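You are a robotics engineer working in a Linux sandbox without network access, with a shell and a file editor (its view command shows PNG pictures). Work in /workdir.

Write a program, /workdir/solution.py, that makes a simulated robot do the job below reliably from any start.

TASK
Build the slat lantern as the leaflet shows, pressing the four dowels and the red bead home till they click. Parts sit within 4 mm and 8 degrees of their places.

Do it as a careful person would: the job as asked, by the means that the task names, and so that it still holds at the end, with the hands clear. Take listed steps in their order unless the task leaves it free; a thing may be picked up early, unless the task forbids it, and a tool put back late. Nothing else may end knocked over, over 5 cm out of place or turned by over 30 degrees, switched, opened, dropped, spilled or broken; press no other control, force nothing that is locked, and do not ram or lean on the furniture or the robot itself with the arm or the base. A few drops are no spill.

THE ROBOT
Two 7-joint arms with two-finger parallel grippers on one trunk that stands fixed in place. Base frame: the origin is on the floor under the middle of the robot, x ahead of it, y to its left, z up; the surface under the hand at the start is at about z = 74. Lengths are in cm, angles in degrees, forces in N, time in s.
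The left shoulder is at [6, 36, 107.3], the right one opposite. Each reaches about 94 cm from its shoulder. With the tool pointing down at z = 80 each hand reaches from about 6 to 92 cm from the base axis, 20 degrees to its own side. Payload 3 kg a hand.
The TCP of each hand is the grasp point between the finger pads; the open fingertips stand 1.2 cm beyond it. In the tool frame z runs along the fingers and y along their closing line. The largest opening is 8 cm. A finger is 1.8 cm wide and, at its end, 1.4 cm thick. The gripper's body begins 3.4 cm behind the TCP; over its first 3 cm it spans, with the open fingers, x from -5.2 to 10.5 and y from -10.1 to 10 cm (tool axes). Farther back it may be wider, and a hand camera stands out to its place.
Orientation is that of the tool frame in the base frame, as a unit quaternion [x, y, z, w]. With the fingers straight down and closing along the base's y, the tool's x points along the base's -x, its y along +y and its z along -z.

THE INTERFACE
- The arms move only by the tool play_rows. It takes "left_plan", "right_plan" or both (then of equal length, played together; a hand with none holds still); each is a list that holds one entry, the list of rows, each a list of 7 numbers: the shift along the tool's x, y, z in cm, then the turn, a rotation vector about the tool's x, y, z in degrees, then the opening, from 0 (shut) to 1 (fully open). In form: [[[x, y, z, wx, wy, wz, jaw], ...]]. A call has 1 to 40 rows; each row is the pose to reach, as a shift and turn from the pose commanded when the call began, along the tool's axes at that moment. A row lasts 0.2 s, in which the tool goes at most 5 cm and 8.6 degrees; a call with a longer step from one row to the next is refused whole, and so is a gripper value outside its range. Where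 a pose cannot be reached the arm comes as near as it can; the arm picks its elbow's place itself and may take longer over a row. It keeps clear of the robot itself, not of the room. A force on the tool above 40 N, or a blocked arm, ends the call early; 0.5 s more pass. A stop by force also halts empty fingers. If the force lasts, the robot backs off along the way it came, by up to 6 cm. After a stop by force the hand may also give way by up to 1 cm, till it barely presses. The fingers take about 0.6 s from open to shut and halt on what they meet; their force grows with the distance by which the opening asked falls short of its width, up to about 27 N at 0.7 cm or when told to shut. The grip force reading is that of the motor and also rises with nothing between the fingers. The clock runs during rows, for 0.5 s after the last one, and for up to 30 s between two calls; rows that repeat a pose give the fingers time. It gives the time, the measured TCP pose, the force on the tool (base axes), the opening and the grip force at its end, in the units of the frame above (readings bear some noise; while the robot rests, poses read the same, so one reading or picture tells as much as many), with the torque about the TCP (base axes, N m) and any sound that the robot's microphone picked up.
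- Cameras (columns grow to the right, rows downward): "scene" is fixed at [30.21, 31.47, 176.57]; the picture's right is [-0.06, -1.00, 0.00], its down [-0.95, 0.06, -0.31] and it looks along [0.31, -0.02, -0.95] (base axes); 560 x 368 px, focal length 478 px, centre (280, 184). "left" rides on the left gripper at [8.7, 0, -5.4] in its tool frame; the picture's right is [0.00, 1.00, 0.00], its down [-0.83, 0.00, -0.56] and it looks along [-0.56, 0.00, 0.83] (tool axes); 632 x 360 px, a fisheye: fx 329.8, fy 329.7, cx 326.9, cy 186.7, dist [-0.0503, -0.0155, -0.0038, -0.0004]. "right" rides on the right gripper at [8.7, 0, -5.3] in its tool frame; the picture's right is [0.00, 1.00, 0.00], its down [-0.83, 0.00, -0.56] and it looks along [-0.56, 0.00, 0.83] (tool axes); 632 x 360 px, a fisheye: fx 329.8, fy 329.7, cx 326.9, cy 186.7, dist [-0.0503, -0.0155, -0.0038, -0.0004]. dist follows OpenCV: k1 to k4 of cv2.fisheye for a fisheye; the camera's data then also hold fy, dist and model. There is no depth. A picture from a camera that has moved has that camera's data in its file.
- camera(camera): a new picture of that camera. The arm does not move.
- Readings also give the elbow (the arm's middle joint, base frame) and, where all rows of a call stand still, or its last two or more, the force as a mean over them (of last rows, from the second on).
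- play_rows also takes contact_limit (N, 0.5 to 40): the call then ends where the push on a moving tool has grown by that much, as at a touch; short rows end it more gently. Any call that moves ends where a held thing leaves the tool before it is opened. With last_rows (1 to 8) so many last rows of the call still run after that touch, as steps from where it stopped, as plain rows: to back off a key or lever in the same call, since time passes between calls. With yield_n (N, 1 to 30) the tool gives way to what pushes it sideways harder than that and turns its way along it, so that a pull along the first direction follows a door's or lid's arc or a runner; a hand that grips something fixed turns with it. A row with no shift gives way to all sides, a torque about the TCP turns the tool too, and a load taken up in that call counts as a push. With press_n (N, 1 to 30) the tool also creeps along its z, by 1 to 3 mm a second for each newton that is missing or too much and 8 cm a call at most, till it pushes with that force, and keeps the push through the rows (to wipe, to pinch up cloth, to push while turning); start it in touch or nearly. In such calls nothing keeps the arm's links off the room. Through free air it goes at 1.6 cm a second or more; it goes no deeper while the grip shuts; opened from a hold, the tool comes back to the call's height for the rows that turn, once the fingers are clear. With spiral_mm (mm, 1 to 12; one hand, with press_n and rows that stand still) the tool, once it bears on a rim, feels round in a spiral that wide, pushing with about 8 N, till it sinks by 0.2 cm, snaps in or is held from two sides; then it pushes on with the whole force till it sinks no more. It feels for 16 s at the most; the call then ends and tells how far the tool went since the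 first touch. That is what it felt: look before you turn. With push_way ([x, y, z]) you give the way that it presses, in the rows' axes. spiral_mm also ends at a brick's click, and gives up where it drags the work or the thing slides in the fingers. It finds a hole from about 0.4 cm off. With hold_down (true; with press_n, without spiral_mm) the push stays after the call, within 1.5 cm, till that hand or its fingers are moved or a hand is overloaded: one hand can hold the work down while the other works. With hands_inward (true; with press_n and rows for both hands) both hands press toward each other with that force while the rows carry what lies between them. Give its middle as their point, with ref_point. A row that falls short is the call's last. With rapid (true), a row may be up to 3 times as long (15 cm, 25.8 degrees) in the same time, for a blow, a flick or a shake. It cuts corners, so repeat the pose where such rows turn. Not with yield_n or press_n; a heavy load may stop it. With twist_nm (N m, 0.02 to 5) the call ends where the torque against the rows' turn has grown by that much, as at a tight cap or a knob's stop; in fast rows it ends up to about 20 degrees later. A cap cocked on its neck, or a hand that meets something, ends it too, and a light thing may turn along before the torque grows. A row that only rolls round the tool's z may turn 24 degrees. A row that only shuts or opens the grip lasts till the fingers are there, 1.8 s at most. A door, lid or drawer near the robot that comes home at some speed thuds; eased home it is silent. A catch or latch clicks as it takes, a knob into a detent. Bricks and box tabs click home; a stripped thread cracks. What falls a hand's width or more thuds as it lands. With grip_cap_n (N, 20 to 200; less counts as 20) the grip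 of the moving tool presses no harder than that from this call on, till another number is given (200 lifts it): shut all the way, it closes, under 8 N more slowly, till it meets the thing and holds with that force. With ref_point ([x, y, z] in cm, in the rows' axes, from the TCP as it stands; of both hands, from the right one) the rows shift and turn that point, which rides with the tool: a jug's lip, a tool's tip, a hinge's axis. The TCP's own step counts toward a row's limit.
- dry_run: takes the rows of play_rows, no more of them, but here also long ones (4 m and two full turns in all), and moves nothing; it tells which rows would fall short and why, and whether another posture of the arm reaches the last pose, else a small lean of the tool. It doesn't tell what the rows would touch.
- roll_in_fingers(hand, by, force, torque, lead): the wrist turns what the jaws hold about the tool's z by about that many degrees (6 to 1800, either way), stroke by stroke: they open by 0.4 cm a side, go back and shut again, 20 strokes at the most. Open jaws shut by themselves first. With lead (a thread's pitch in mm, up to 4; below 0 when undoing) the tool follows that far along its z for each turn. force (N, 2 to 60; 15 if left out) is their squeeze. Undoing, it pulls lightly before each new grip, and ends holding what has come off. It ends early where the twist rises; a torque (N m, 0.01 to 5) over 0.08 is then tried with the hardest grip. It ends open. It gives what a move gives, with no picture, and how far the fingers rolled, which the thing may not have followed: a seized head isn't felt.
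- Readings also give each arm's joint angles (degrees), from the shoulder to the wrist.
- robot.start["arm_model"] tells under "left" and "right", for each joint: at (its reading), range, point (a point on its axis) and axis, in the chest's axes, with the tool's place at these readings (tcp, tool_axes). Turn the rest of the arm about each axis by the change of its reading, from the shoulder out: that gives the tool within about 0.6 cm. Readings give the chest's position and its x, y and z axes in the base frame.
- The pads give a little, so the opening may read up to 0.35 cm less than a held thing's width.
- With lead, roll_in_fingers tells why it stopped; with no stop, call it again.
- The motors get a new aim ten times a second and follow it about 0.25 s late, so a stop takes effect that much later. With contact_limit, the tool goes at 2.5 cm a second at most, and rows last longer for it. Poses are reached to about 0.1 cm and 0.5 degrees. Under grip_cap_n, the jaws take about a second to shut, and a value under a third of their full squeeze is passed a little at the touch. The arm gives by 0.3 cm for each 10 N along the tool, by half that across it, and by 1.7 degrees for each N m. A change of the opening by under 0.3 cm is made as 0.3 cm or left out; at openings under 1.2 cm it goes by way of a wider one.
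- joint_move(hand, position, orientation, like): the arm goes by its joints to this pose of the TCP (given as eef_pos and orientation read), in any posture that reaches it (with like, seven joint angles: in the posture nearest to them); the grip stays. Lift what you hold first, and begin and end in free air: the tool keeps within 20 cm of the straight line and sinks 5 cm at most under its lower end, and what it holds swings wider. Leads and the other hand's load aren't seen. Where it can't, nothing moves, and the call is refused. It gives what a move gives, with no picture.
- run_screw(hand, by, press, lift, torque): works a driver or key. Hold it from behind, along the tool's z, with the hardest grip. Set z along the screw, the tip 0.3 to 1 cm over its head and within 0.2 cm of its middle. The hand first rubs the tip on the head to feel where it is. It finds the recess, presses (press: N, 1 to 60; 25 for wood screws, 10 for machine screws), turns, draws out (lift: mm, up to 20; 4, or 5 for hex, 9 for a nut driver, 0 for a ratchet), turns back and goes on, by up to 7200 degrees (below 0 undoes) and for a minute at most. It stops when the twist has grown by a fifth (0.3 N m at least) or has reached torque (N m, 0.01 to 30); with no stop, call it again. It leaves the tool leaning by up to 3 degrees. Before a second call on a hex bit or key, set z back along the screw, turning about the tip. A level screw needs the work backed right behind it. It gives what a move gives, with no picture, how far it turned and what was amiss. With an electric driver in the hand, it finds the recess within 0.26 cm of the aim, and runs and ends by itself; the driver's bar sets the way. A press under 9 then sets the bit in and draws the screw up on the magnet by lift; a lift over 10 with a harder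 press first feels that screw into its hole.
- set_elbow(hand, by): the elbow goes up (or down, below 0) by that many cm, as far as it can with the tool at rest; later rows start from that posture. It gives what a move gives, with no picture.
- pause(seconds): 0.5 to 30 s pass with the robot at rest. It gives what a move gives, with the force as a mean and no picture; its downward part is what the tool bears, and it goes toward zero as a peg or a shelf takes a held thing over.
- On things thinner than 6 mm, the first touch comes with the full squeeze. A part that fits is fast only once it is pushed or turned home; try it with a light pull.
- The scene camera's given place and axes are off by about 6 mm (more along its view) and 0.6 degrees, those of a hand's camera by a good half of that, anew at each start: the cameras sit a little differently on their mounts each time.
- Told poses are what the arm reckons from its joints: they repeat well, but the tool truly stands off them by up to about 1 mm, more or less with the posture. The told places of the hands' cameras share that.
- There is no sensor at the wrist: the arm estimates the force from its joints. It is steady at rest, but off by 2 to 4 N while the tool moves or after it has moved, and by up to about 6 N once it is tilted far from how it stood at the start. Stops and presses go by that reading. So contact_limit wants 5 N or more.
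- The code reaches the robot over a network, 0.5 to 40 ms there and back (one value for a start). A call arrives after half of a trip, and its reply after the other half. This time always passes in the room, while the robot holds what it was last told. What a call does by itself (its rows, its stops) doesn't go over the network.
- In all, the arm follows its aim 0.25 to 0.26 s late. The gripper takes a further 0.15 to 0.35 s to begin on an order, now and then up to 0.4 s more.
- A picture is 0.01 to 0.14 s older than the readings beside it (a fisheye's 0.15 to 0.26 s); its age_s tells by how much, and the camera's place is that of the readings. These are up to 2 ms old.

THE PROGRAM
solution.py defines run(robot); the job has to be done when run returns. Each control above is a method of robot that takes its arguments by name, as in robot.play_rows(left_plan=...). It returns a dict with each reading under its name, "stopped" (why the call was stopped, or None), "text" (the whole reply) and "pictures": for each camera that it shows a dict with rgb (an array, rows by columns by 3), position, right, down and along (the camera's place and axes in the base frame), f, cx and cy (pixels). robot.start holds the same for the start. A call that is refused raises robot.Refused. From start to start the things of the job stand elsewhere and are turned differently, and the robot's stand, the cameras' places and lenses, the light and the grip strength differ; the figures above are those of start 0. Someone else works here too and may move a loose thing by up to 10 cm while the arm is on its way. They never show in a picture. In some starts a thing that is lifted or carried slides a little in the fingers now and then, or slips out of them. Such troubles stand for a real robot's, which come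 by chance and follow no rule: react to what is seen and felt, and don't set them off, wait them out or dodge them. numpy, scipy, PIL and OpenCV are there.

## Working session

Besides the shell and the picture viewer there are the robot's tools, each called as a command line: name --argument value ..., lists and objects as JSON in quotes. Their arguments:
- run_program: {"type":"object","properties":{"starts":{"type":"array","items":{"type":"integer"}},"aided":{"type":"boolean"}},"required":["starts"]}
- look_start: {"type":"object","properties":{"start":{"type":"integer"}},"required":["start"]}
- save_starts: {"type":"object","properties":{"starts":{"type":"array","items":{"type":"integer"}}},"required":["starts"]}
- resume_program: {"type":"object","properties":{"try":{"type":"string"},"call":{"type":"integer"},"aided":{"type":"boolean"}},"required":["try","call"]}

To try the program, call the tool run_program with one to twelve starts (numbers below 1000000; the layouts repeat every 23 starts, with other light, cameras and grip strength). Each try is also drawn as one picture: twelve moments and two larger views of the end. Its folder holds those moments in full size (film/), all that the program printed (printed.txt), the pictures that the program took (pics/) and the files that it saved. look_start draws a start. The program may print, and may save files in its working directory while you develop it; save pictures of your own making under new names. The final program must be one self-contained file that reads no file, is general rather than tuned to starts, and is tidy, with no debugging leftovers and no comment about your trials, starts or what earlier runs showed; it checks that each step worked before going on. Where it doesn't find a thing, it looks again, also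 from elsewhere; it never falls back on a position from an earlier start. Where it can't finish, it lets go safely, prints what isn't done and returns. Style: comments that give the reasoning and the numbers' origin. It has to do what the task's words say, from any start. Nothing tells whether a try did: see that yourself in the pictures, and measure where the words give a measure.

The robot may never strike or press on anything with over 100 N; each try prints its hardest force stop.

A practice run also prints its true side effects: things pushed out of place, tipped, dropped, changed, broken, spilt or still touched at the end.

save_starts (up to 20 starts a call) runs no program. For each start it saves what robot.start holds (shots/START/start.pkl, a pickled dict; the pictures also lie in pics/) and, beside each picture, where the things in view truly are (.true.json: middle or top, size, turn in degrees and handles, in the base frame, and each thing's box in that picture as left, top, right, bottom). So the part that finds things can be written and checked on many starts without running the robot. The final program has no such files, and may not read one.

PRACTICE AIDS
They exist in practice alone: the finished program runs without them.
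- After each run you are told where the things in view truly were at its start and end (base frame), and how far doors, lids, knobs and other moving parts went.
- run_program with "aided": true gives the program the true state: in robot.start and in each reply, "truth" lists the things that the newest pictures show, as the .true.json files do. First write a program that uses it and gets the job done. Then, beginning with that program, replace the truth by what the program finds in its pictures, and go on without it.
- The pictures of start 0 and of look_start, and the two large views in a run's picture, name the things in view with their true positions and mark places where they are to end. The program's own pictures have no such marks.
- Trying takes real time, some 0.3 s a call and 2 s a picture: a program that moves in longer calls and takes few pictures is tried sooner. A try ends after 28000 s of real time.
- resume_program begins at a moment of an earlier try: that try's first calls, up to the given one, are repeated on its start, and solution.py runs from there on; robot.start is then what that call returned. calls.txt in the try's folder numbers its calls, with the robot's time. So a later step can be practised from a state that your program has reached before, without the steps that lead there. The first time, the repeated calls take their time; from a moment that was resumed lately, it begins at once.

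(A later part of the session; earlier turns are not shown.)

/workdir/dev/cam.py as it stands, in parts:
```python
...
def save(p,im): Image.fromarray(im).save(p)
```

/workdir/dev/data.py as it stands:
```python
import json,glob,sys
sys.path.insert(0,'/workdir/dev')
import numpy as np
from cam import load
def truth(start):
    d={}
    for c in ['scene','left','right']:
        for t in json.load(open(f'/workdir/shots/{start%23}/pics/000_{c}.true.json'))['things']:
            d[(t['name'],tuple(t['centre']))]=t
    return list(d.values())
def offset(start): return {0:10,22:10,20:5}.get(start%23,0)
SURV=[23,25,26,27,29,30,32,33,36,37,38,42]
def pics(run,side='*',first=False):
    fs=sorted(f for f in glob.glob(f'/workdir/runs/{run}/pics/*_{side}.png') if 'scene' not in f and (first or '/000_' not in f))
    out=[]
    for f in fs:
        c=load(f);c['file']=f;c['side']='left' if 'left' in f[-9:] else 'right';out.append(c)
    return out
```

```bash
cd /workdir; cat > dev/parts/10_head.py <<'E'
"""Builds the slat lantern of the leaflet.

The order is the leaflet's: tea light, shade, four dowels, five crosswise pairs of slats (red,
orange, yellow, green, blue), roof, bead. The left hand builds; the right hand fetches what lies
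beyond the left one's reach and lends its camera for a second view.

Every part has a model of its shape. The models are fitted to the edges in the hands' pictures,
which gives the places of the parts on the table, in the fingers and on the lantern, and also the
small errors of the cameras' mounts. The same models, with those of the arms and the room, tell
which grips and ways are free.

Lengths are in cm, angles in degrees, forces in N; places are in the robot's base frame.
"""
import itertools
import re

import cv2
import numpy as np
from scipy import ndimage
from scipy.optimize import least_squares
from scipy.spatial.transform import Rotation

# ---------------------------------------------------------------------------------------------
# Measures. The table's height is given; the parts were measured in calibrated close-ups.
# ---------------------------------------------------------------------------------------------
TABLE = 74.0
BASE_SIDE, BASE_HIGH = 12.8, 2.5
RING_RADIUS, RING_HIGH = 2.55, 0.6
HOLE = 4.4  # the holes of base, slats and roof lie this far from the middle, along each side
SLAT_LONG, SLAT_WIDE, SLAT_HIGH = 11.2, 1.8, 1.45
DOWEL_RADIUS, DOWEL_LONG = 0.4, 10.2
DOWEL_SUNK = 1.8  # how deep a dowel that is home stands in the base
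RACK_LONG, RACK_WIDE, RACK_HIGH = 16.0, 3.0, 2.4
RACK_PITCH, RACK_FLOOR = 4.0, 0.4
LIGHT_RADIUS, LIGHT_HIGH, FLAME_TOP = 1.9, 1.8, 3.5
SHADE_RADIUS, SHADE_HIGH = 2.95, 6.6
ROOF_SIDE, ROOF_HIGH = 11.2, 0.4
KNOB_RADIUS, KNOB_TOP, PIN_RADIUS, PIN_TOP = 1.0, 2.6, 0.25, 3.6
BEAD_RADIUS, BEAD_HIGH = 1.0, 2.0
LAYERS = ("red", "orange", "yellow", "green", "blue")

UP = np.array([0.0, 0.0, 1.0])
DOWN = np.diag([-1.0, 1.0, -1.0])  # the tool with its fingers down, its camera toward the robot


class Trouble(Exception):
    """A step that has not worked."""


def turn(axis, degrees):
    """The rotation matrix about "x", "y" or "z"."""
    c, s = np.cos(np.radians(degrees)), np.sin(np.radians(degrees))
    return np.array({"x": [[1, 0, 0], [0, c, -s], [0, s, c]],
                     "y": [[c, 0, s], [0, 1, 0], [-s, 0, c]],
                     "z": [[c, -s, 0], [s, c, 0], [0, 0, 1]]}[axis])


def from_vector(degrees):
    return cv2.Rodrigues(np.radians(np.asarray(degrees, float)))[0]


def to_vector(rot):
    return Rotation.from_matrix(rot).as_rotvec(degrees=True)


def norm(v):
    return np.linalg.norm(v, axis=-1)


def unit(v):
    return v / (norm(v)[..., None] + 1e-12)


def wrap(degrees, period=360.0):
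    return (degrees + period / 2) % period - period / 2


def heading(v):
    return np.degrees(np.arctan2(v[1], v[0]))


def angle_between(a, b):
    return np.degrees(np.arccos(np.clip(np.dot(unit(a), unit(b)), -1, 1)))


class Pose:
    """A place and an orientation. a @ b is the pose b, given in the frame of a."""

    def __init__(self, pos=(0, 0, 0), rot=np.eye(3)):
        self.pos, self.rot = np.array(pos, float), np.array(rot, float)

    def __matmul__(self, other):
        return Pose(self.pos + self.rot @ other.pos, self.rot @ other.rot)

    def inverse(self):
        return Pose(-self.rot.T @ self.pos, self.rot.T)

    def outward(self, points):
        return np.asarray(points, float) @ self.rot.T + self.pos

    def inward(self, points):
        return (np.asarray(points, float) - self.pos) @ self.rot

    def shifted(self, by):
        return Pose(self.pos + by, self.rot)

    def lifted(self, by):
        return self.shifted(UP * by)

    @property
    def yaw(self):
        return heading(self.rot[:, 0])

    @property
    def tilt(self):
        return angle_between(self.rot[:, 2], UP)


def standing(x, y, yaw=0.0, z=TABLE):
    return Pose([x, y, z], turn("z", yaw))
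E
cat > dev/parts/20_shapes.py <<'E'
# ---------------------------------------------------------------------------------------------
# Shapes: every thing is a few convex solids
# ---------------------------------------------------------------------------------------------
class Box:
    """A block between two corners. With a colour, its outline is looked for in pictures."""

    def __init__(self, low, high, colour=None):
        self.low, self.high = np.array(low, float), np.array(high, float)
        self.colour = colour
        self.corners = np.array(list(itertools.product(*zip(self.low, self.high))))

    def distance(self, points):
        over = np.maximum(self.low - points, points - self.high)
        return norm(np.maximum(over, 0)) + np.minimum(over.max(-1), 0)

    def crossing(self, eye, ways):
        """The stretch, as shares of each way from the eye, that lies within the solid."""
        ways = np.where(np.abs(ways) < 1e-9, 1e-9, ways)
        a, b = (self.low - eye) / ways, (self.high - eye) / ways
        return np.minimum(a, b).max(-1), np.maximum(a, b).min(-1)

    def skin(self, step):
        """Points on the surface, at most step apart."""
        ticks = [np.linspace(a, b, int(np.ceil((b - a) / step)) + 1)
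                 for a, b in zip(self.low, self.high)]
        points = np.stack(np.meshgrid(*ticks), -1).reshape(-1, 3)
        return points[self.distance(points) > -1e-6]


class Round:
    """A convex body turned about z, from (height, radius) pairs; for distances, a cylinder."""

    def __init__(self, profile, colour=None):
        heights, radii = np.array(profile, float).T
        self.colour, self.radius = colour, radii.max()
        self.low = np.array([-self.radius, -self.radius, heights.min()])
        self.high = np.array([self.radius, self.radius, heights.max()])
        self.corners = np.vstack([circle(r, 48) + UP * z for z, r in profile])

    def distance(self, points):
        over = np.stack([norm(points[..., :2]) - self.radius,
                         np.maximum(self.low[2] - points[..., 2], points[..., 2] - self.high[2])], -1)
        return norm(np.maximum(over, 0)) + np.minimum(over.max(-1), 0)

    def crossing(self, eye, ways):
        enter, leave = Box.crossing(self, eye, ways)
        a, b = (ways[:, :2] ** 2).sum(1) + 1e-12, ways[:, :2] @ eye[:2]
        square = b * b - a * (eye[:2] @ eye[:2] - self.radius ** 2)
        root = np.sqrt(np.maximum(square, 0))
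        return np.maximum(enter, (-b - root) / a), np.minimum(leave, (-b + root) / a)

    def skin(self, step):
        heights = np.linspace(self.low[2], self.high[2],
                              int(np.ceil((self.high[2] - self.low[2]) / step)) + 1)
        rim = circle(self.radius, max(8, int(2 * np.pi * self.radius / step)))
        return np.vstack([rim + UP * z for z in heights])


def circle(radius, count):
    a = np.arange(count) * 2 * np.pi / count
    return np.stack([radius * np.cos(a), radius * np.sin(a), 0 * a], 1)


def block(long, wide, high, colour=None):
    return Box([-long / 2, -wide / 2, 0], [long / 2, wide / 2, high], colour)


def post(radius, low, high, colour=None):
    return Round([(low, radius), (high, radius)], colour)


# The solids of each kind of thing, about the middle of its foot. Dowel and bead have eased ends.
SOLIDS = {
    "base": [block(BASE_SIDE, BASE_SIDE, BASE_HIGH, "brown"),
             post(RING_RADIUS, BASE_HIGH, BASE_HIGH + RING_HIGH)],
    "tea light": [post(LIGHT_RADIUS, 0, LIGHT_HIGH),
                  post(LIGHT_RADIUS, LIGHT_HIGH - 0.01, LIGHT_HIGH, "white"),
                  post(0.35, LIGHT_HIGH, FLAME_TOP)],
    "shade": [post(SHADE_RADIUS, 0, SHADE_HIGH, "glass")],
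    "rack": [block(RACK_LONG, RACK_WIDE, RACK_HIGH, "wood")],
    "dowel": [Round([(0, 0.3), (0.1, DOWEL_RADIUS), (DOWEL_LONG - 0.1, DOWEL_RADIUS),
                     (DOWEL_LONG, 0.3)], "wood")],
    "roof": [block(ROOF_SIDE, ROOF_SIDE, ROOF_HIGH, "wood"),
             post(KNOB_RADIUS, ROOF_HIGH, KNOB_TOP), post(PIN_RADIUS, KNOB_TOP, PIN_TOP)],
    "bead": [Round([(0, 0.6), (0.2, 0.85), (0.5, 0.97), (1.0, BEAD_RADIUS), (1.5, 0.97),
                    (1.8, 0.85), (BEAD_HIGH, 0.55)], "red")],
    **{colour + " slat": [block(SLAT_LONG, SLAT_WIDE, SLAT_HIGH, colour)] for colour in LAYERS},
}


class Thing:
    """A part or a piece of the room, where it is believed to be."""

    def __init__(self, name, pose, solids=None):
        self.name, self.pose = name, pose
        self.solids = SOLIDS[name] if solids is None else solids
        low = np.min([s.low for s in self.solids], 0)
        high = np.max([s.high for s in self.solids], 0)
        self.centre, self.reach = (low + high) / 2, norm(high - low) / 2
        self.kind = name.split()[-1]

    def at(self, pose):
        return Thing(self.name, pose, self.solids)

    @property
    def middle(self):
        return self.pose.outward(self.centre)

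    def corners(self):
        return self.pose.outward(np.vstack([s.corners for s in self.solids]))

    def skin(self, step=0.5):
        """Points on the surface, in the thing's own frame."""
        return np.vstack([s.skin(step) for s in self.solids])

    def distance(self, points):
        own = self.pose.inward(points)
        return np.min([s.distance(own) for s in self.solids], 0)

    def hides(self, eye, points, depth=0.25):
        """Which points lie at least depth behind the thing's surface, seen from the eye."""
        eye, hidden = self.pose.inward(eye), np.zeros(len(points), bool)
        ways = self.pose.inward(points) - eye
        for solid in self.solids:
            enter, leave = solid.crossing(eye, ways)
            hidden |= (np.minimum(leave, 1) - np.maximum(enter, 0)) * norm(ways) > depth
        return hidden


# The hand in the tool frame, from the given measures and from its outline as the other hand's
# camera sees it: body, the small box on its back, camera, camera's stalk, wrist, wrist's knob.
TIP = 1.15  # the fingertips stand this far beyond the TCP
HAND = [Box([-2.1, -10.15, -12.5], [2.1, 10.1, -3.4]), Box([-5.3, -1.8, -8.2], [-2, 1.8, -4.4]),
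        Box([7.2, -1.7, -8.4], [11.1, 1.7, -4.9]), Box([2, -0.7, -10], [7.5, 0.7, -7]),
        post(4.5, -29, -9.5), Box([-3, 0, -15.5], [3, 9.2, -11])]


def fingers(width, fat=0.0):
    """Both fingers at an opening: the pad's end, the slanting part and the thick root."""
    solids = []
    for half, inner, outer, back, front in ((0.9, 0.0, 1.4, -1.0, TIP), (1.0, 0.5, 2.1, -1.8, -0.9),
                                            (1.1, 0.7, 2.7, -3.5, -1.6)):
        for side in (1, -1):
            ys = sorted((side * (width / 2 + inner - fat), side * (width / 2 + outer + fat)))
            solids.append(Box([-half - fat, ys[0], back], [half + fat, ys[1], front + fat]))
    return solids


# The room, measured from the middle of the leaflet's foot, with x pointing away from the robot.
# The leaflet is an A3 board that leans back on a folded stand.
LEAFLET_WIDE, LEAFLET_HIGH, LEAFLET_LEAN = 42.6, 30.3, 27.0
TABLE_X, TABLE_LEFT = (-31.3, 18.7), 37.0  # the table's front and back, and its left edge
WALL = 40.0  # the side wall
OTHER_KIT = -37.3  # to the right of this lies another kit, which is left alone


def leaflet(foot):
    lean = Pose(rot=turn("y", LEAFLET_LEAN))
    half = LEAFLET_WIDE / 2
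    return Thing("leaflet", foot @ lean, [Box([0, -half, 0], [2, half, LEAFLET_HIGH])])


def furniture(foot):
    """All that is not a part, as things to keep clear of."""
    def piece(name, low, high):
        return Thing(name, foot, [Box(low, high)])

    half = LEAFLET_WIDE / 2
    return [leaflet(foot), leaflet(foot @ Pose([0, -67.5, 0])),
            piece("stand", [1, -half, 0], [19, half, 2]),
            piece("stand", [6, -half, 0], [19, half, 11]),
            piece("stand", [12, -half, 0], [19, half, 22]),
            piece("wall", [-150, WALL, -80], [40, WALL + 50, 150]),
            piece("wall", [TABLE_X[1] + 1, -150, -80], [70, 60, 150]),
            piece("door frame", [-33.5, WALL - 1.8, -80], [-27.8, WALL, 150]),
            piece("door handle", [-53, WALL - 7, 25.5], [-38, WALL, 30]),
            piece("other kit", [-29, -47, 0], [-14, OTHER_KIT - 1, 4.5]),
            piece("other kit", [-13.5, -47, 0], [-1.5, OTHER_KIT, 7]),
            piece("other kit", [-29, -100, 0], [0, -45, 10])]
E
cat > dev/parts/30_vision.py <<'E'
# ---------------------------------------------------------------------------------------------
# Pictures
# ---------------------------------------------------------------------------------------------
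# Hue (degrees) and saturation of each material once the table has been balanced to grey. The
# ranges are wide enough for shaded sides and for highlights, where the red channel clips.
COLOURS = {"red": ((-20, 10), (0.42, 2)), "orange": ((12, 37), (0.59, 2)),
           "yellow": ((38, 70), (0.54, 2)), "green": ((105, 165), (0.28, 2)),
           "glass": ((90, 165), (0.17, 2)), "blue": ((205, 250), (0.24, 2)),
           "brown": ((7, 28), (0.22, 0.66)), "wood": ((25, 100), (0.13, 0.64)),
           "grey": ((-999, 999), (-1, 0.13))}


class Camera:
    """What is learnt about a hand's camera: its mount's error and its colour cast."""

    def __init__(self):
        self.mount = np.zeros(6)  # a shift and a turn, in the camera's own axes
        self.grey = None


def sample(image, pixels):
    """The image's values at pixels of any shape (..., 2); zero outside."""
    flat = np.asarray(pixels, np.float32).reshape(-1, 2)
    padded = np.vstack([flat, np.zeros((-len(flat) % 512, 2), np.float32)]).reshape(-1, 512, 2)
    values = cv2.remap(image, padded, None, cv2.INTER_LINEAR).reshape(-1, *image.shape[2:])
    return values[:len(flat)].reshape(*np.shape(pixels)[:-1], *image.shape[2:])


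class View:
    """A picture of a hand's fisheye camera. hands are the grippers, which may hide things."""

    def __init__(self, picture, camera, hands=()):
        self.camera, self.hands = camera, list(hands)
        self.rgb = cv2.GaussianBlur(picture["rgb"].astype(np.float32), (0, 0), 0.6)
        axes = np.array([picture["right"], picture["down"], picture["along"]], float).T
        self.told = Pose(picture["position"], Rotation.from_matrix(axes).as_matrix())
        self.focal = np.array([picture["f"], picture["fy"]])
        self.centre = np.array([picture["cx"], picture["cy"]])
        self.lens = np.array(picture["dist"], float)
        self.maps = {}
        if camera.grey is None:
            camera.grey = self.table_colour()

    @property
    def pose(self):
        mount = self.camera.mount
        return self.told @ Pose(mount[:3], from_vector(mount[3:]))

    def project(self, points):
        """The pixels of points, by OpenCV's fisheye model; far outside for those behind."""
        own = self.pose.inward(points)
        off = norm(own[..., :2]) + 1e-9
        angle = np.arctan2(off, own[..., 2])
        bent = np.where(angle < 1.3, angle * np.polyval([*self.lens[::-1], 1], angle ** 2), 9.0)
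        return self.centre + self.focal * own[..., :2] * (bent / off)[..., None]

    def shows(self, points, things=(), border=3):
        """Which points lie in the picture (within the lens' bright circle) and are not hidden."""
        pixels, eye = self.project(points), self.pose.pos
        size = np.array(self.rgb.shape[1::-1])
        seen = ((pixels > border) & (pixels < size - 1 - border)).all(-1)
        seen &= norm((pixels - self.centre) / self.focal) < 0.93
        for thing in [*self.hands, *things]:
            if seen.any():
                seen[seen] = ~thing.hides(eye, points[seen])
        return seen

    def table_colour(self):
        """The colour of the table, which fills most of a picture taken from high above it."""
        spots = np.mgrid[-14:15, -20:21, 0:1].reshape(3, -1).T.astype(float)
        ahead = self.told.rot[:, 2]
        spots += self.told.pos + ahead * (TABLE - self.told.pos[2]) / ahead[2]
        colours = sample(self.rgb, self.project(spots[self.shows(spots)]))
        bright = colours.max(1)
        colours = colours[(colours.min(1) > 0.64 * bright) & (bright < 250) & (bright > 60)]
        return np.median(colours / colours[:, 1:2], 0).astype(np.float32)

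    def colour(self, name):
        """How well each pixel has a colour, from 0 to 1. White is judged by contrast alone."""
        if "hsv" not in self.maps:
            self.maps["hsv"] = cv2.cvtColor(self.rgb / self.camera.grey / 255, cv2.COLOR_RGB2HSV)
        if name not in self.maps:
            hue, strength, value = cv2.split(self.maps["hsv"])
            if name == "white":
                self.maps[name] = 4 * np.log(self.rgb[..., 1:].mean(-1) + 10)
            else:
                (h0, h1), (s0, s1) = COLOURS[name]
                hue = np.where(hue > 300, hue - 360, hue)
                self.maps[name] = (np.clip(np.minimum(hue - h0, h1 - hue) / 4 + 0.5, 0, 1)
                                   * np.clip(np.minimum(strength - s0, s1 - strength) / 0.08 + 0.5, 0, 1)
                                   * np.clip(value / 0.04 - 0.5, 0, 1)).astype(np.float32)
        return self.maps[name]


# ---------------------------------------------------------------------------------------------
# Fitting a model to the edges in pictures
# ---------------------------------------------------------------------------------------------
def outline(solid, pose, view, spacing=5.0):
    """Points on a solid's outline, in its own frame, and the outline's outward normals in the picture."""
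    eye = pose.inward(view.pose.pos)
    rays = unit(solid.corners - eye)
    ahead = unit(rays.mean(0))
    across = unit(np.cross(ahead, np.eye(3)[np.argmin(np.abs(ahead))]))
    flat = rays @ np.array([across, np.cross(ahead, across)]).T / np.maximum(rays @ ahead, 0.02)[:, None]
    ring = solid.corners[cv2.convexHull((flat * 1000).astype(np.float32), returnPoints=False)[:, 0]]
    ring = np.vstack([ring, ring[:1]])
    rays = unit(ring - eye)
    run = np.r_[0, np.cumsum(norm(np.diff(rays, axis=0)))] * view.focal[0]
    count = int(np.clip(run[-1] / spacing, 28, 160))
    marks = (np.arange(count) + 0.5) * run[-1] / count
    points, before, after = (np.stack([np.interp(marks + d, run, ring[:, i]) for i in range(3)], 1)
                             for d in (0, -1.5, 1.5))
    here, back, forth = (view.project(pose.outward(p)) for p in (points, before, after))
    along = unit(forth - back)
    normals = np.stack([along[:, 1], -along[:, 0]], 1)
    inward = view.project(pose.outward(points + 0.01 * ((solid.low + solid.high) / 2 - points))) - here
    normals *= -np.sign((normals * inward).sum(1))[:, None]
    straight = (unit(forth - here) * unit(here - back)).sum(1) > 0.9  # corners are blurred away
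    return points[straight], normals[straight]


class Edges:
    """Where a thing's outline is found in one view, within reach (cm) of where it is expected."""

    def __init__(self, thing, view, reach, others=()):
        self.thing, self.view = thing, view
        found = [self.search(s, reach, others) for s in thing.solids if s.colour]
        self.expected = sum(f[0] for f in found)
        self.points, self.normals, self.pixels = (np.vstack([f[i] for f in found]) for i in (1, 2, 3))

    def search(self, solid, reach, others):
        view, pose = self.view, self.thing.pose
        points, normals = outline(solid, pose, view)
        own = [s for s in self.thing.solids if s is not solid and s.low[2] >= solid.high[2] - 1e-6]
        hiding = [t for t in others if t is not self.thing]
        seen = view.shows(pose.outward(points), hiding + ([Thing("rest", pose, own)] if own else []))
        points, normals = points[seen], normals[seen]
        if len(points) == 0:
            return 0, points, normals, normals
        places = pose.outward(points)
        pixels = view.project(places)
        span = np.clip(reach * view.focal[0] / norm(places - view.pose.pos), 2.0, 40.0)
        steps = np.arange(-np.ceil(span.max()) - 4, np.ceil(span.max()) + 4.1, 0.5)
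        lines = pixels[:, None] + steps[:, None] * normals[:, None]
        # First the step from the thing's colour to another one, the nearest of equal ones.
        step = np.r_[np.ones(5), np.zeros(3), -np.ones(5)] / 5
        fall = ndimage.correlate1d(sample(view.colour(solid.colour), lines), step, axis=1, mode="nearest")
        near = np.abs(steps) / span[:, None]
        best = np.argmax(np.where(near <= 1, np.minimum(fall, 1) * (1 - 0.35 * near), -1), 1)
        rows = np.arange(len(points))
        good = fall[rows, best] > 0.35
        # Then, to a fraction of a pixel, the steepest change of the picture itself next to it.
        side = np.stack([normals[:, 1], -normals[:, 0]], 1)[:, None]
        rgb = sum(sample(view.rgb, lines + k * side) for k in (-1, 0, 1))
        slope = norm(ndimage.gaussian_filter1d(rgb, 1.3, axis=1, order=1))
        peak = np.argmax(np.where(np.abs(steps - steps[best][:, None]) <= 2.0, slope, -1), 1)
        a, b, c = (slope[rows, peak + k] for k in (-1, 0, 1))
        good &= (b >= a) & (b >= c)
        offset = steps[peak] + 0.25 * np.clip((a - c) / np.minimum(a - 2 * b + c, -1e-6), -1, 1)
        pixels = pixels + offset[:, None] * normals
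        return len(points), points[good], normals[good], pixels[good]

    def errors(self):
        """How far, in pixels, the model's outline lies outside the edges found."""
        model = self.view.project(self.thing.pose.outward(self.points))
        return ((model - self.pixels) * self.normals).sum(1)


# How far a pose may be off, for its shifts and its turns about the thing's own axes (0: fixed).
ON_TABLE = (3, 3, 0, 0, 0, 30)
ROUND = (3, 3, 0, 0, 0, 0)
MOUNT = (0.3, 0.3, 0.3, 0.35, 0.35, 0.35)  # the given errors of a camera's mount


def adjust(edges, freedom, cameras=(), start=None):
    """Moves things (and cameras' mounts) so that the models' outlines lie on the edges.

    freedom gives for each thing how far it may be off the pose in start. Edges count as good to
    half a pixel, and those far off count little.
    """
    things = list(freedom)
    start = start or {t: t.pose for t in things}
    scales = np.array([freedom[t] for t in things] + [MOUNT] * len(cameras), float).reshape(-1, 6)
    free = scales > 0
    now = np.zeros(scales.shape)
    for i, thing in enumerate(things):
        pivot = Pose(thing.centre)
        change = (start[thing] @ pivot).inverse() @ thing.pose @ pivot
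        now[i] = np.r_[change.pos, to_vector(change.rot)]
    for i, camera in enumerate(cameras):
        now[len(things) + i] = camera.mount

    def errors(x):
        now[free] = x * scales[free]
        for thing, row in zip(things, now):
            thing.pose = (start[thing] @ Pose(thing.centre + row[:3], from_vector(row[3:]))
                          @ Pose(-thing.centre))
        for camera, row in zip(cameras, now[len(things):]):
            camera.mount = row.copy()
        off = np.concatenate([e.errors() for e in edges]) / 0.5
        return np.r_[np.sign(off) * np.sqrt(soft ** 2 * np.log1p((off / soft) ** 2)), x]

    # Edges count fully up to the typical error, so that a model that is far off is still drawn in.
    off = np.concatenate([e.errors() for e in edges])
    soft = max(1.5, 2 * np.percentile(np.abs(off), 60)) if len(off) else 1.5
    result = least_squares(errors, now[free] / scales[free], method="lm", max_nfev=8 * (free.sum() + 1),
                           diff_step=None, xtol=1e-4, ftol=1e-4)
    errors(result.x)


def agreement(edges):
    """The share of the expected outline that was found within 1.5 pixels (or 0.6 mm, close up)."""
    hits = 0
    for e in edges:
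        near = e.view.focal[0] * 0.06 / norm(e.thing.pose.outward(e.points) - e.view.pose.pos)
        hits += (np.abs(e.errors()) < np.maximum(near, 1.5)).sum()
    return hits / max(sum(e.expected for e in edges), 12)


def fit(thing, views, freedom, others=(), reaches=(0.8, 0.4, 0.2)):
    """Fits one thing to views, searching ever closer; gives the agreement reached."""
    start = {thing: thing.pose}
    for reach in reaches:
        edges = [Edges(thing, view, reach, others) for view in views]
        if sum(len(e.points) for e in edges) < 8:
            return 0.0
        adjust(edges, {thing: freedom}, start=start)
    return agreement([Edges(thing, view, 0.2, others) for view in views])
E
cat > dev/lib.py <<'E'
import glob,sys
sys.path.insert(0,'/workdir/dev')
for _f in sorted(glob.glob('/workdir/dev/parts/*.py')): exec(compile(open(_f).read(),_f,'exec'))
from data import truth,offset,SURV,pics
from PIL import Image
np.set_printoptions(precision=3,suppress=True,linewidth=200)
NOM=Pose([8.66,0,-5.29],np.array([[0,1,0],[-0.8272,0,-0.5619],[-0.5619,0,0.8272]]).T)
def mkview(c,cams,width=8):
    v=View(c,cams[c['side']]); tool=v.told@NOM.inverse()
    v.hands=[Thing('hand',tool,fingers(width,0.2))]; v.file=c['file']; return v
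def truethings(s):
    out=[]
    for t in truth(s):
        n=t['name'].replace('lantern ','').replace('battery ','').replace('cut bottle ','')
        out.append(Thing(n,standing(t['centre'][0],t['centre'][1],t['yaw'],t['foot_top_z'][0])))
    return out
def draw(view,things,k=2,edges=(),others=()):
    im=cv2.resize(view.rgb.astype(np.uint8),None,fx=k,fy=k,interpolation=cv2.INTER_CUBIC)
    for t in things:
        for s in t.solids:
            p,n=outline(s,t.pose,view,3);P=t.pose.outward(p);P=P[view.shows(P,[o for o in others if o is not t])]
            for u in view.project(P): cv2.circle(im,tuple(((u+.5)*k-.5).round().astype(int)),0 if k<2 else 1,(0,255,255),-1)
    for e in edges:
        if e.view is view:
            for u in e.pixels: cv2.circle(im,tuple(((u+.5)*k-.5).round().astype(int)),1,(255,0,255),-1)
    return im
def crop(view,im,P,k,r=100):
    u=((view.project(P)+.5)*k).astype(int);im=np.pad(im,((r,r),(r,r),(0,0)));u=np.clip(u,0,[im.shape[1]-2*r,im.shape[0]-2*r]);return im[u[1]:u[1]+2*r,u[0]:u[0]+2*r]
def sheet(ims,cols,path='/workdir/v/a.png',rot=True):
    ims=[i[::-1,::-1] if rot else i for i in ims];h=max(i.shape[0] for i in ims);w=max(i.shape[1] for i in ims)
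    W=np.zeros((h*((len(ims)+cols-1)//cols),w*cols,3),np.uint8)
    for k,i in enumerate(ims): W[k//cols*h:k//cols*h+i.shape[0],k%cols*w:k%cols*w+i.shape[1]]=i
    Image.fromarray(W).save(path)
E
cat > /tmp/t.py <<'E'
import sys,time; sys.path.insert(0,'/workdir/dev')
from lib import *
import lib
s=26
cams={'left':Camera(),'right':Camera()}
V=[mkview(c,cams) for c in pics(f'007_start{s}')]
T=truethings(s); T0=[t.pose for t in T]
T=[t for t in T]
t0=time.time()
use=[t for t in T if t.kind in('slat','base','roof')]
for reach in(0.8,0.4,0.2,0.2):
    E=[Edges(t,v,reach,T) for t in use for v in V if norm(t.middle-v.pose.pos)<38]
    adjust(E,{t:ON_TABLE for t in use},list(cams.values()))
    print(time.time()-t0,agreement(E),cams['left'].mount,cams['right'].mount,np.std(np.concatenate([e.errors() for e in E]).clip(-2,2)))
for t,p in zip(T,T0):
    if t in use: print(t.name,t.pose.pos-p.pos,wrap(t.pose.yaw-p.yaw).round(2),np.median(np.concatenate([e.errors() for e in E if e.thing is t])).round(2))
sheet([draw(V[4],T,2,E,T)],1)
E
python3 /tmp/t.py
```

```text
0.7846500873565674 0.8778373916632274 [ 0.238 -0.368 -0.073 -0.272 -0.014 -0.107] [ 0.021 -0.002 -0.749 -0.267 -0.147  0.266] 0.49435771979837334
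1.4557290077209473 0.899163179916318 [ 0.23  -0.356 -0.058 -0.244 -0.004 -0.088] [ 0.004  0.041 -0.754 -0.222 -0.13   0.248] 0.5025617486299381
1.8945281505584717 0.9096612296110415 [ 0.224 -0.358 -0.057 -0.243  0.007 -0.087] [ 0.002  0.045 -0.755 -0.214 -0.13   0.25 ] 0.49676788215027323
2.3315682411193848 0.9117524048515265 [ 0.223 -0.357 -0.057 -0.242  0.01  -0.087] [ 0.002  0.045 -0.756 -0.214 -0.13   0.251] 0.495432022024411
base [-0.055  0.171  0.   ] 0.44 0.53
red slat [-0.125  0.15   0.   ] -0.26 0.02
red slat [-0.074  0.124  0.   ] -0.33 0.09
orange slat [-0.159  0.141  0.   ] 0.33 -0.06
orange slat [-0.033  0.189  0.   ] -0.04 -0.07
yellow slat [-0.036  0.126  0.   ] -0.32 0.1
yellow slat [-0.076  0.271  0.   ] 0.52 nan
green slat [-0.061  0.178  0.   ] 0.41 0.01
green slat [-0.068  0.191  0.   ] 0.13 0.06
blue slat [-0.09  0.12  0.  ] 0.51 0.2
blue slat [-0.048  0.148  0.   ] 0.38 0.19
roof [0.026 0.02  0.   ] 0.56 0.23
numpy/_core/fromnumeric.py:3860: RuntimeWarning: Mean of empty slice.
  return _methods._mean(a, axis=axis, dtype=dtype,
numpy/_core/_methods.py:144: RuntimeWarning: invalid value encountered in scalar divide
  ret = ret.dtype.type(ret / rcount)
```

View /workdir/v/a.png

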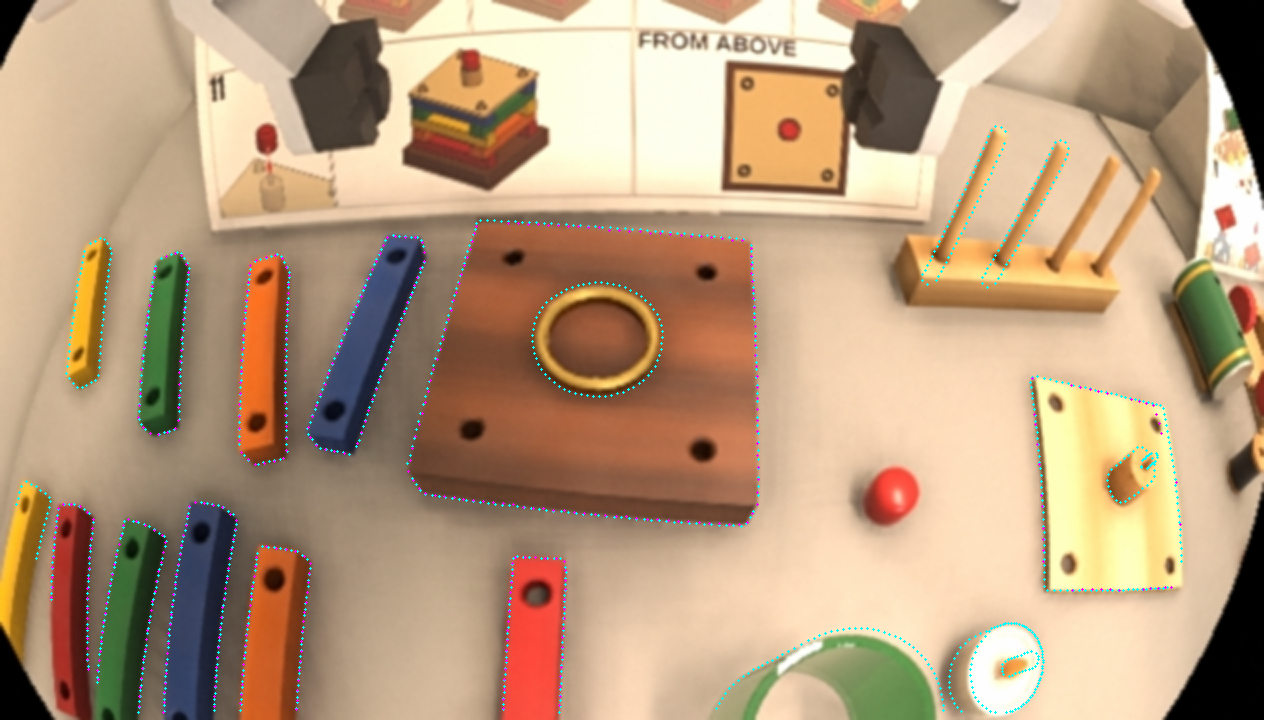

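```bash
cd /workdir && ls && cat dev/build.sh && cat dev/parts/10_head.py
```

```text
dev
pics
runs
shots
solution.py
start0
v
#!/bin/bash
cd /workdir; : > solution.py
first=1
for f in dev/parts/*.py "$@"; do [ $first = 1 ] || printf '\n\n' >> solution.py; first=0; cat $f >> solution.py; done
python3 -m py_compile solution.py && wc -l solution.py
"""Builds the slat lantern of the leaflet.

The order is the leaflet's: tea light, shade, four dowels, five crosswise pairs of slats (red,
orange, yellow, green, blue), roof, bead. The left hand builds; the right hand fetches what lies
beyond the left one's reach and lends its camera for a second view.

Every part has a model of its shape. The models are fitted to the edges in the hands' pictures,
which gives the places of the parts on the table, in the fingers and on the lantern, and also the
small errors of the cameras' mounts. The same models, with those of the arms and the room, tell
which grips and ways are free.

Lengths are in cm, angles in degrees, forces in N; places are in the robot's base frame.
"""
import itertools
import re

import cv2
import numpy as np
from scipy import ndimage
from scipy.optimize import least_squares
from scipy.spatial.transform import Rotation

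# ---------------------------------------------------------------------------------------------
# Measures. The table's height is given; the parts were measured in calibrated close-ups.
# ---------------------------------------------------------------------------------------------
TABLE = 74.0
BASE_SIDE, BASE_HIGH = 12.8, 2.5
RING_RADIUS, RING_HIGH = 2.55, 0.6
HOLE = 4.4  # the holes of base, slats and roof lie this far from the middle, along each side
SLAT_LONG, SLAT_WIDE, SLAT_HIGH = 11.2, 1.8, 1.45
DOWEL_RADIUS, DOWEL_LONG = 0.4, 10.2
DOWEL_SUNK = 1.8  # how deep a dowel that is home stands in the base
RACK_LONG, RACK_WIDE, RACK_HIGH = 16.0, 3.0, 2.4
RACK_PITCH, RACK_FLOOR = 4.0, 0.4
LIGHT_RADIUS, LIGHT_HIGH, FLAME_TOP = 1.9, 1.8, 3.5
SHADE_RADIUS, SHADE_HIGH = 2.95, 6.6
ROOF_SIDE, ROOF_HIGH = 11.2, 0.4
KNOB_RADIUS, KNOB_TOP, PIN_RADIUS, PIN_TOP = 1.0, 2.6, 0.25, 3.6
BEAD_RADIUS, BEAD_HIGH = 1.0, 2.0
LAYERS = ("red", "orange", "yellow", "green", "blue")

UP = np.array([0.0, 0.0, 1.0])
DOWN = np.diag([-1.0, 1.0, -1.0])  # the tool with its fingers down, its camera toward the robot


class Trouble(Exception):
    """A step that has not worked."""


def turn(axis, degrees):
    """The rotation matrix about "x", "y" or "z"."""
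    c, s = np.cos(np.radians(degrees)), np.sin(np.radians(degrees))
    return np.array({"x": [[1, 0, 0], [0, c, -s], [0, s, c]],
                     "y": [[c, 0, s], [0, 1, 0], [-s, 0, c]],
                     "z": [[c, -s, 0], [s, c, 0], [0, 0, 1]]}[axis])


def from_vector(degrees):
    return cv2.Rodrigues(np.radians(np.asarray(degrees, float)))[0]


def to_vector(rot):
    return Rotation.from_matrix(rot).as_rotvec(degrees=True)


def norm(v):
    return np.linalg.norm(v, axis=-1)


def unit(v):
    return v / (norm(v)[..., None] + 1e-12)


def wrap(degrees, period=360.0):
    return (degrees + period / 2) % period - period / 2


def heading(v):
    return np.degrees(np.arctan2(v[1], v[0]))


def angle_between(a, b):
    return np.degrees(np.arccos(np.clip(np.dot(unit(a), unit(b)), -1, 1)))


class Pose:
    """A place and an orientation. a @ b is the pose b, given in the frame of a."""

    def __init__(self, pos=(0, 0, 0), rot=np.eye(3)):
        self.pos, self.rot = np.array(pos, float), np.array(rot, float)

    def __matmul__(self, other):
        return Pose(self.pos + self.rot @ other.pos, self.rot @ other.rot)

    def inverse(self):
        return Pose(-self.rot.T @ self.pos, self.rot.T)

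    def outward(self, points):
        return np.asarray(points, float) @ self.rot.T + self.pos

    def inward(self, points):
        return (np.asarray(points, float) - self.pos) @ self.rot

    def shifted(self, by):
        return Pose(self.pos + by, self.rot)

    def lifted(self, by):
        return self.shifted(UP * by)

    @property
    def yaw(self):
        return heading(self.rot[:, 0])

    @property
    def tilt(self):
        return angle_between(self.rot[:, 2], UP)


def standing(x, y, yaw=0.0, z=TABLE):
    return Pose([x, y, z], turn("z", yaw))
```

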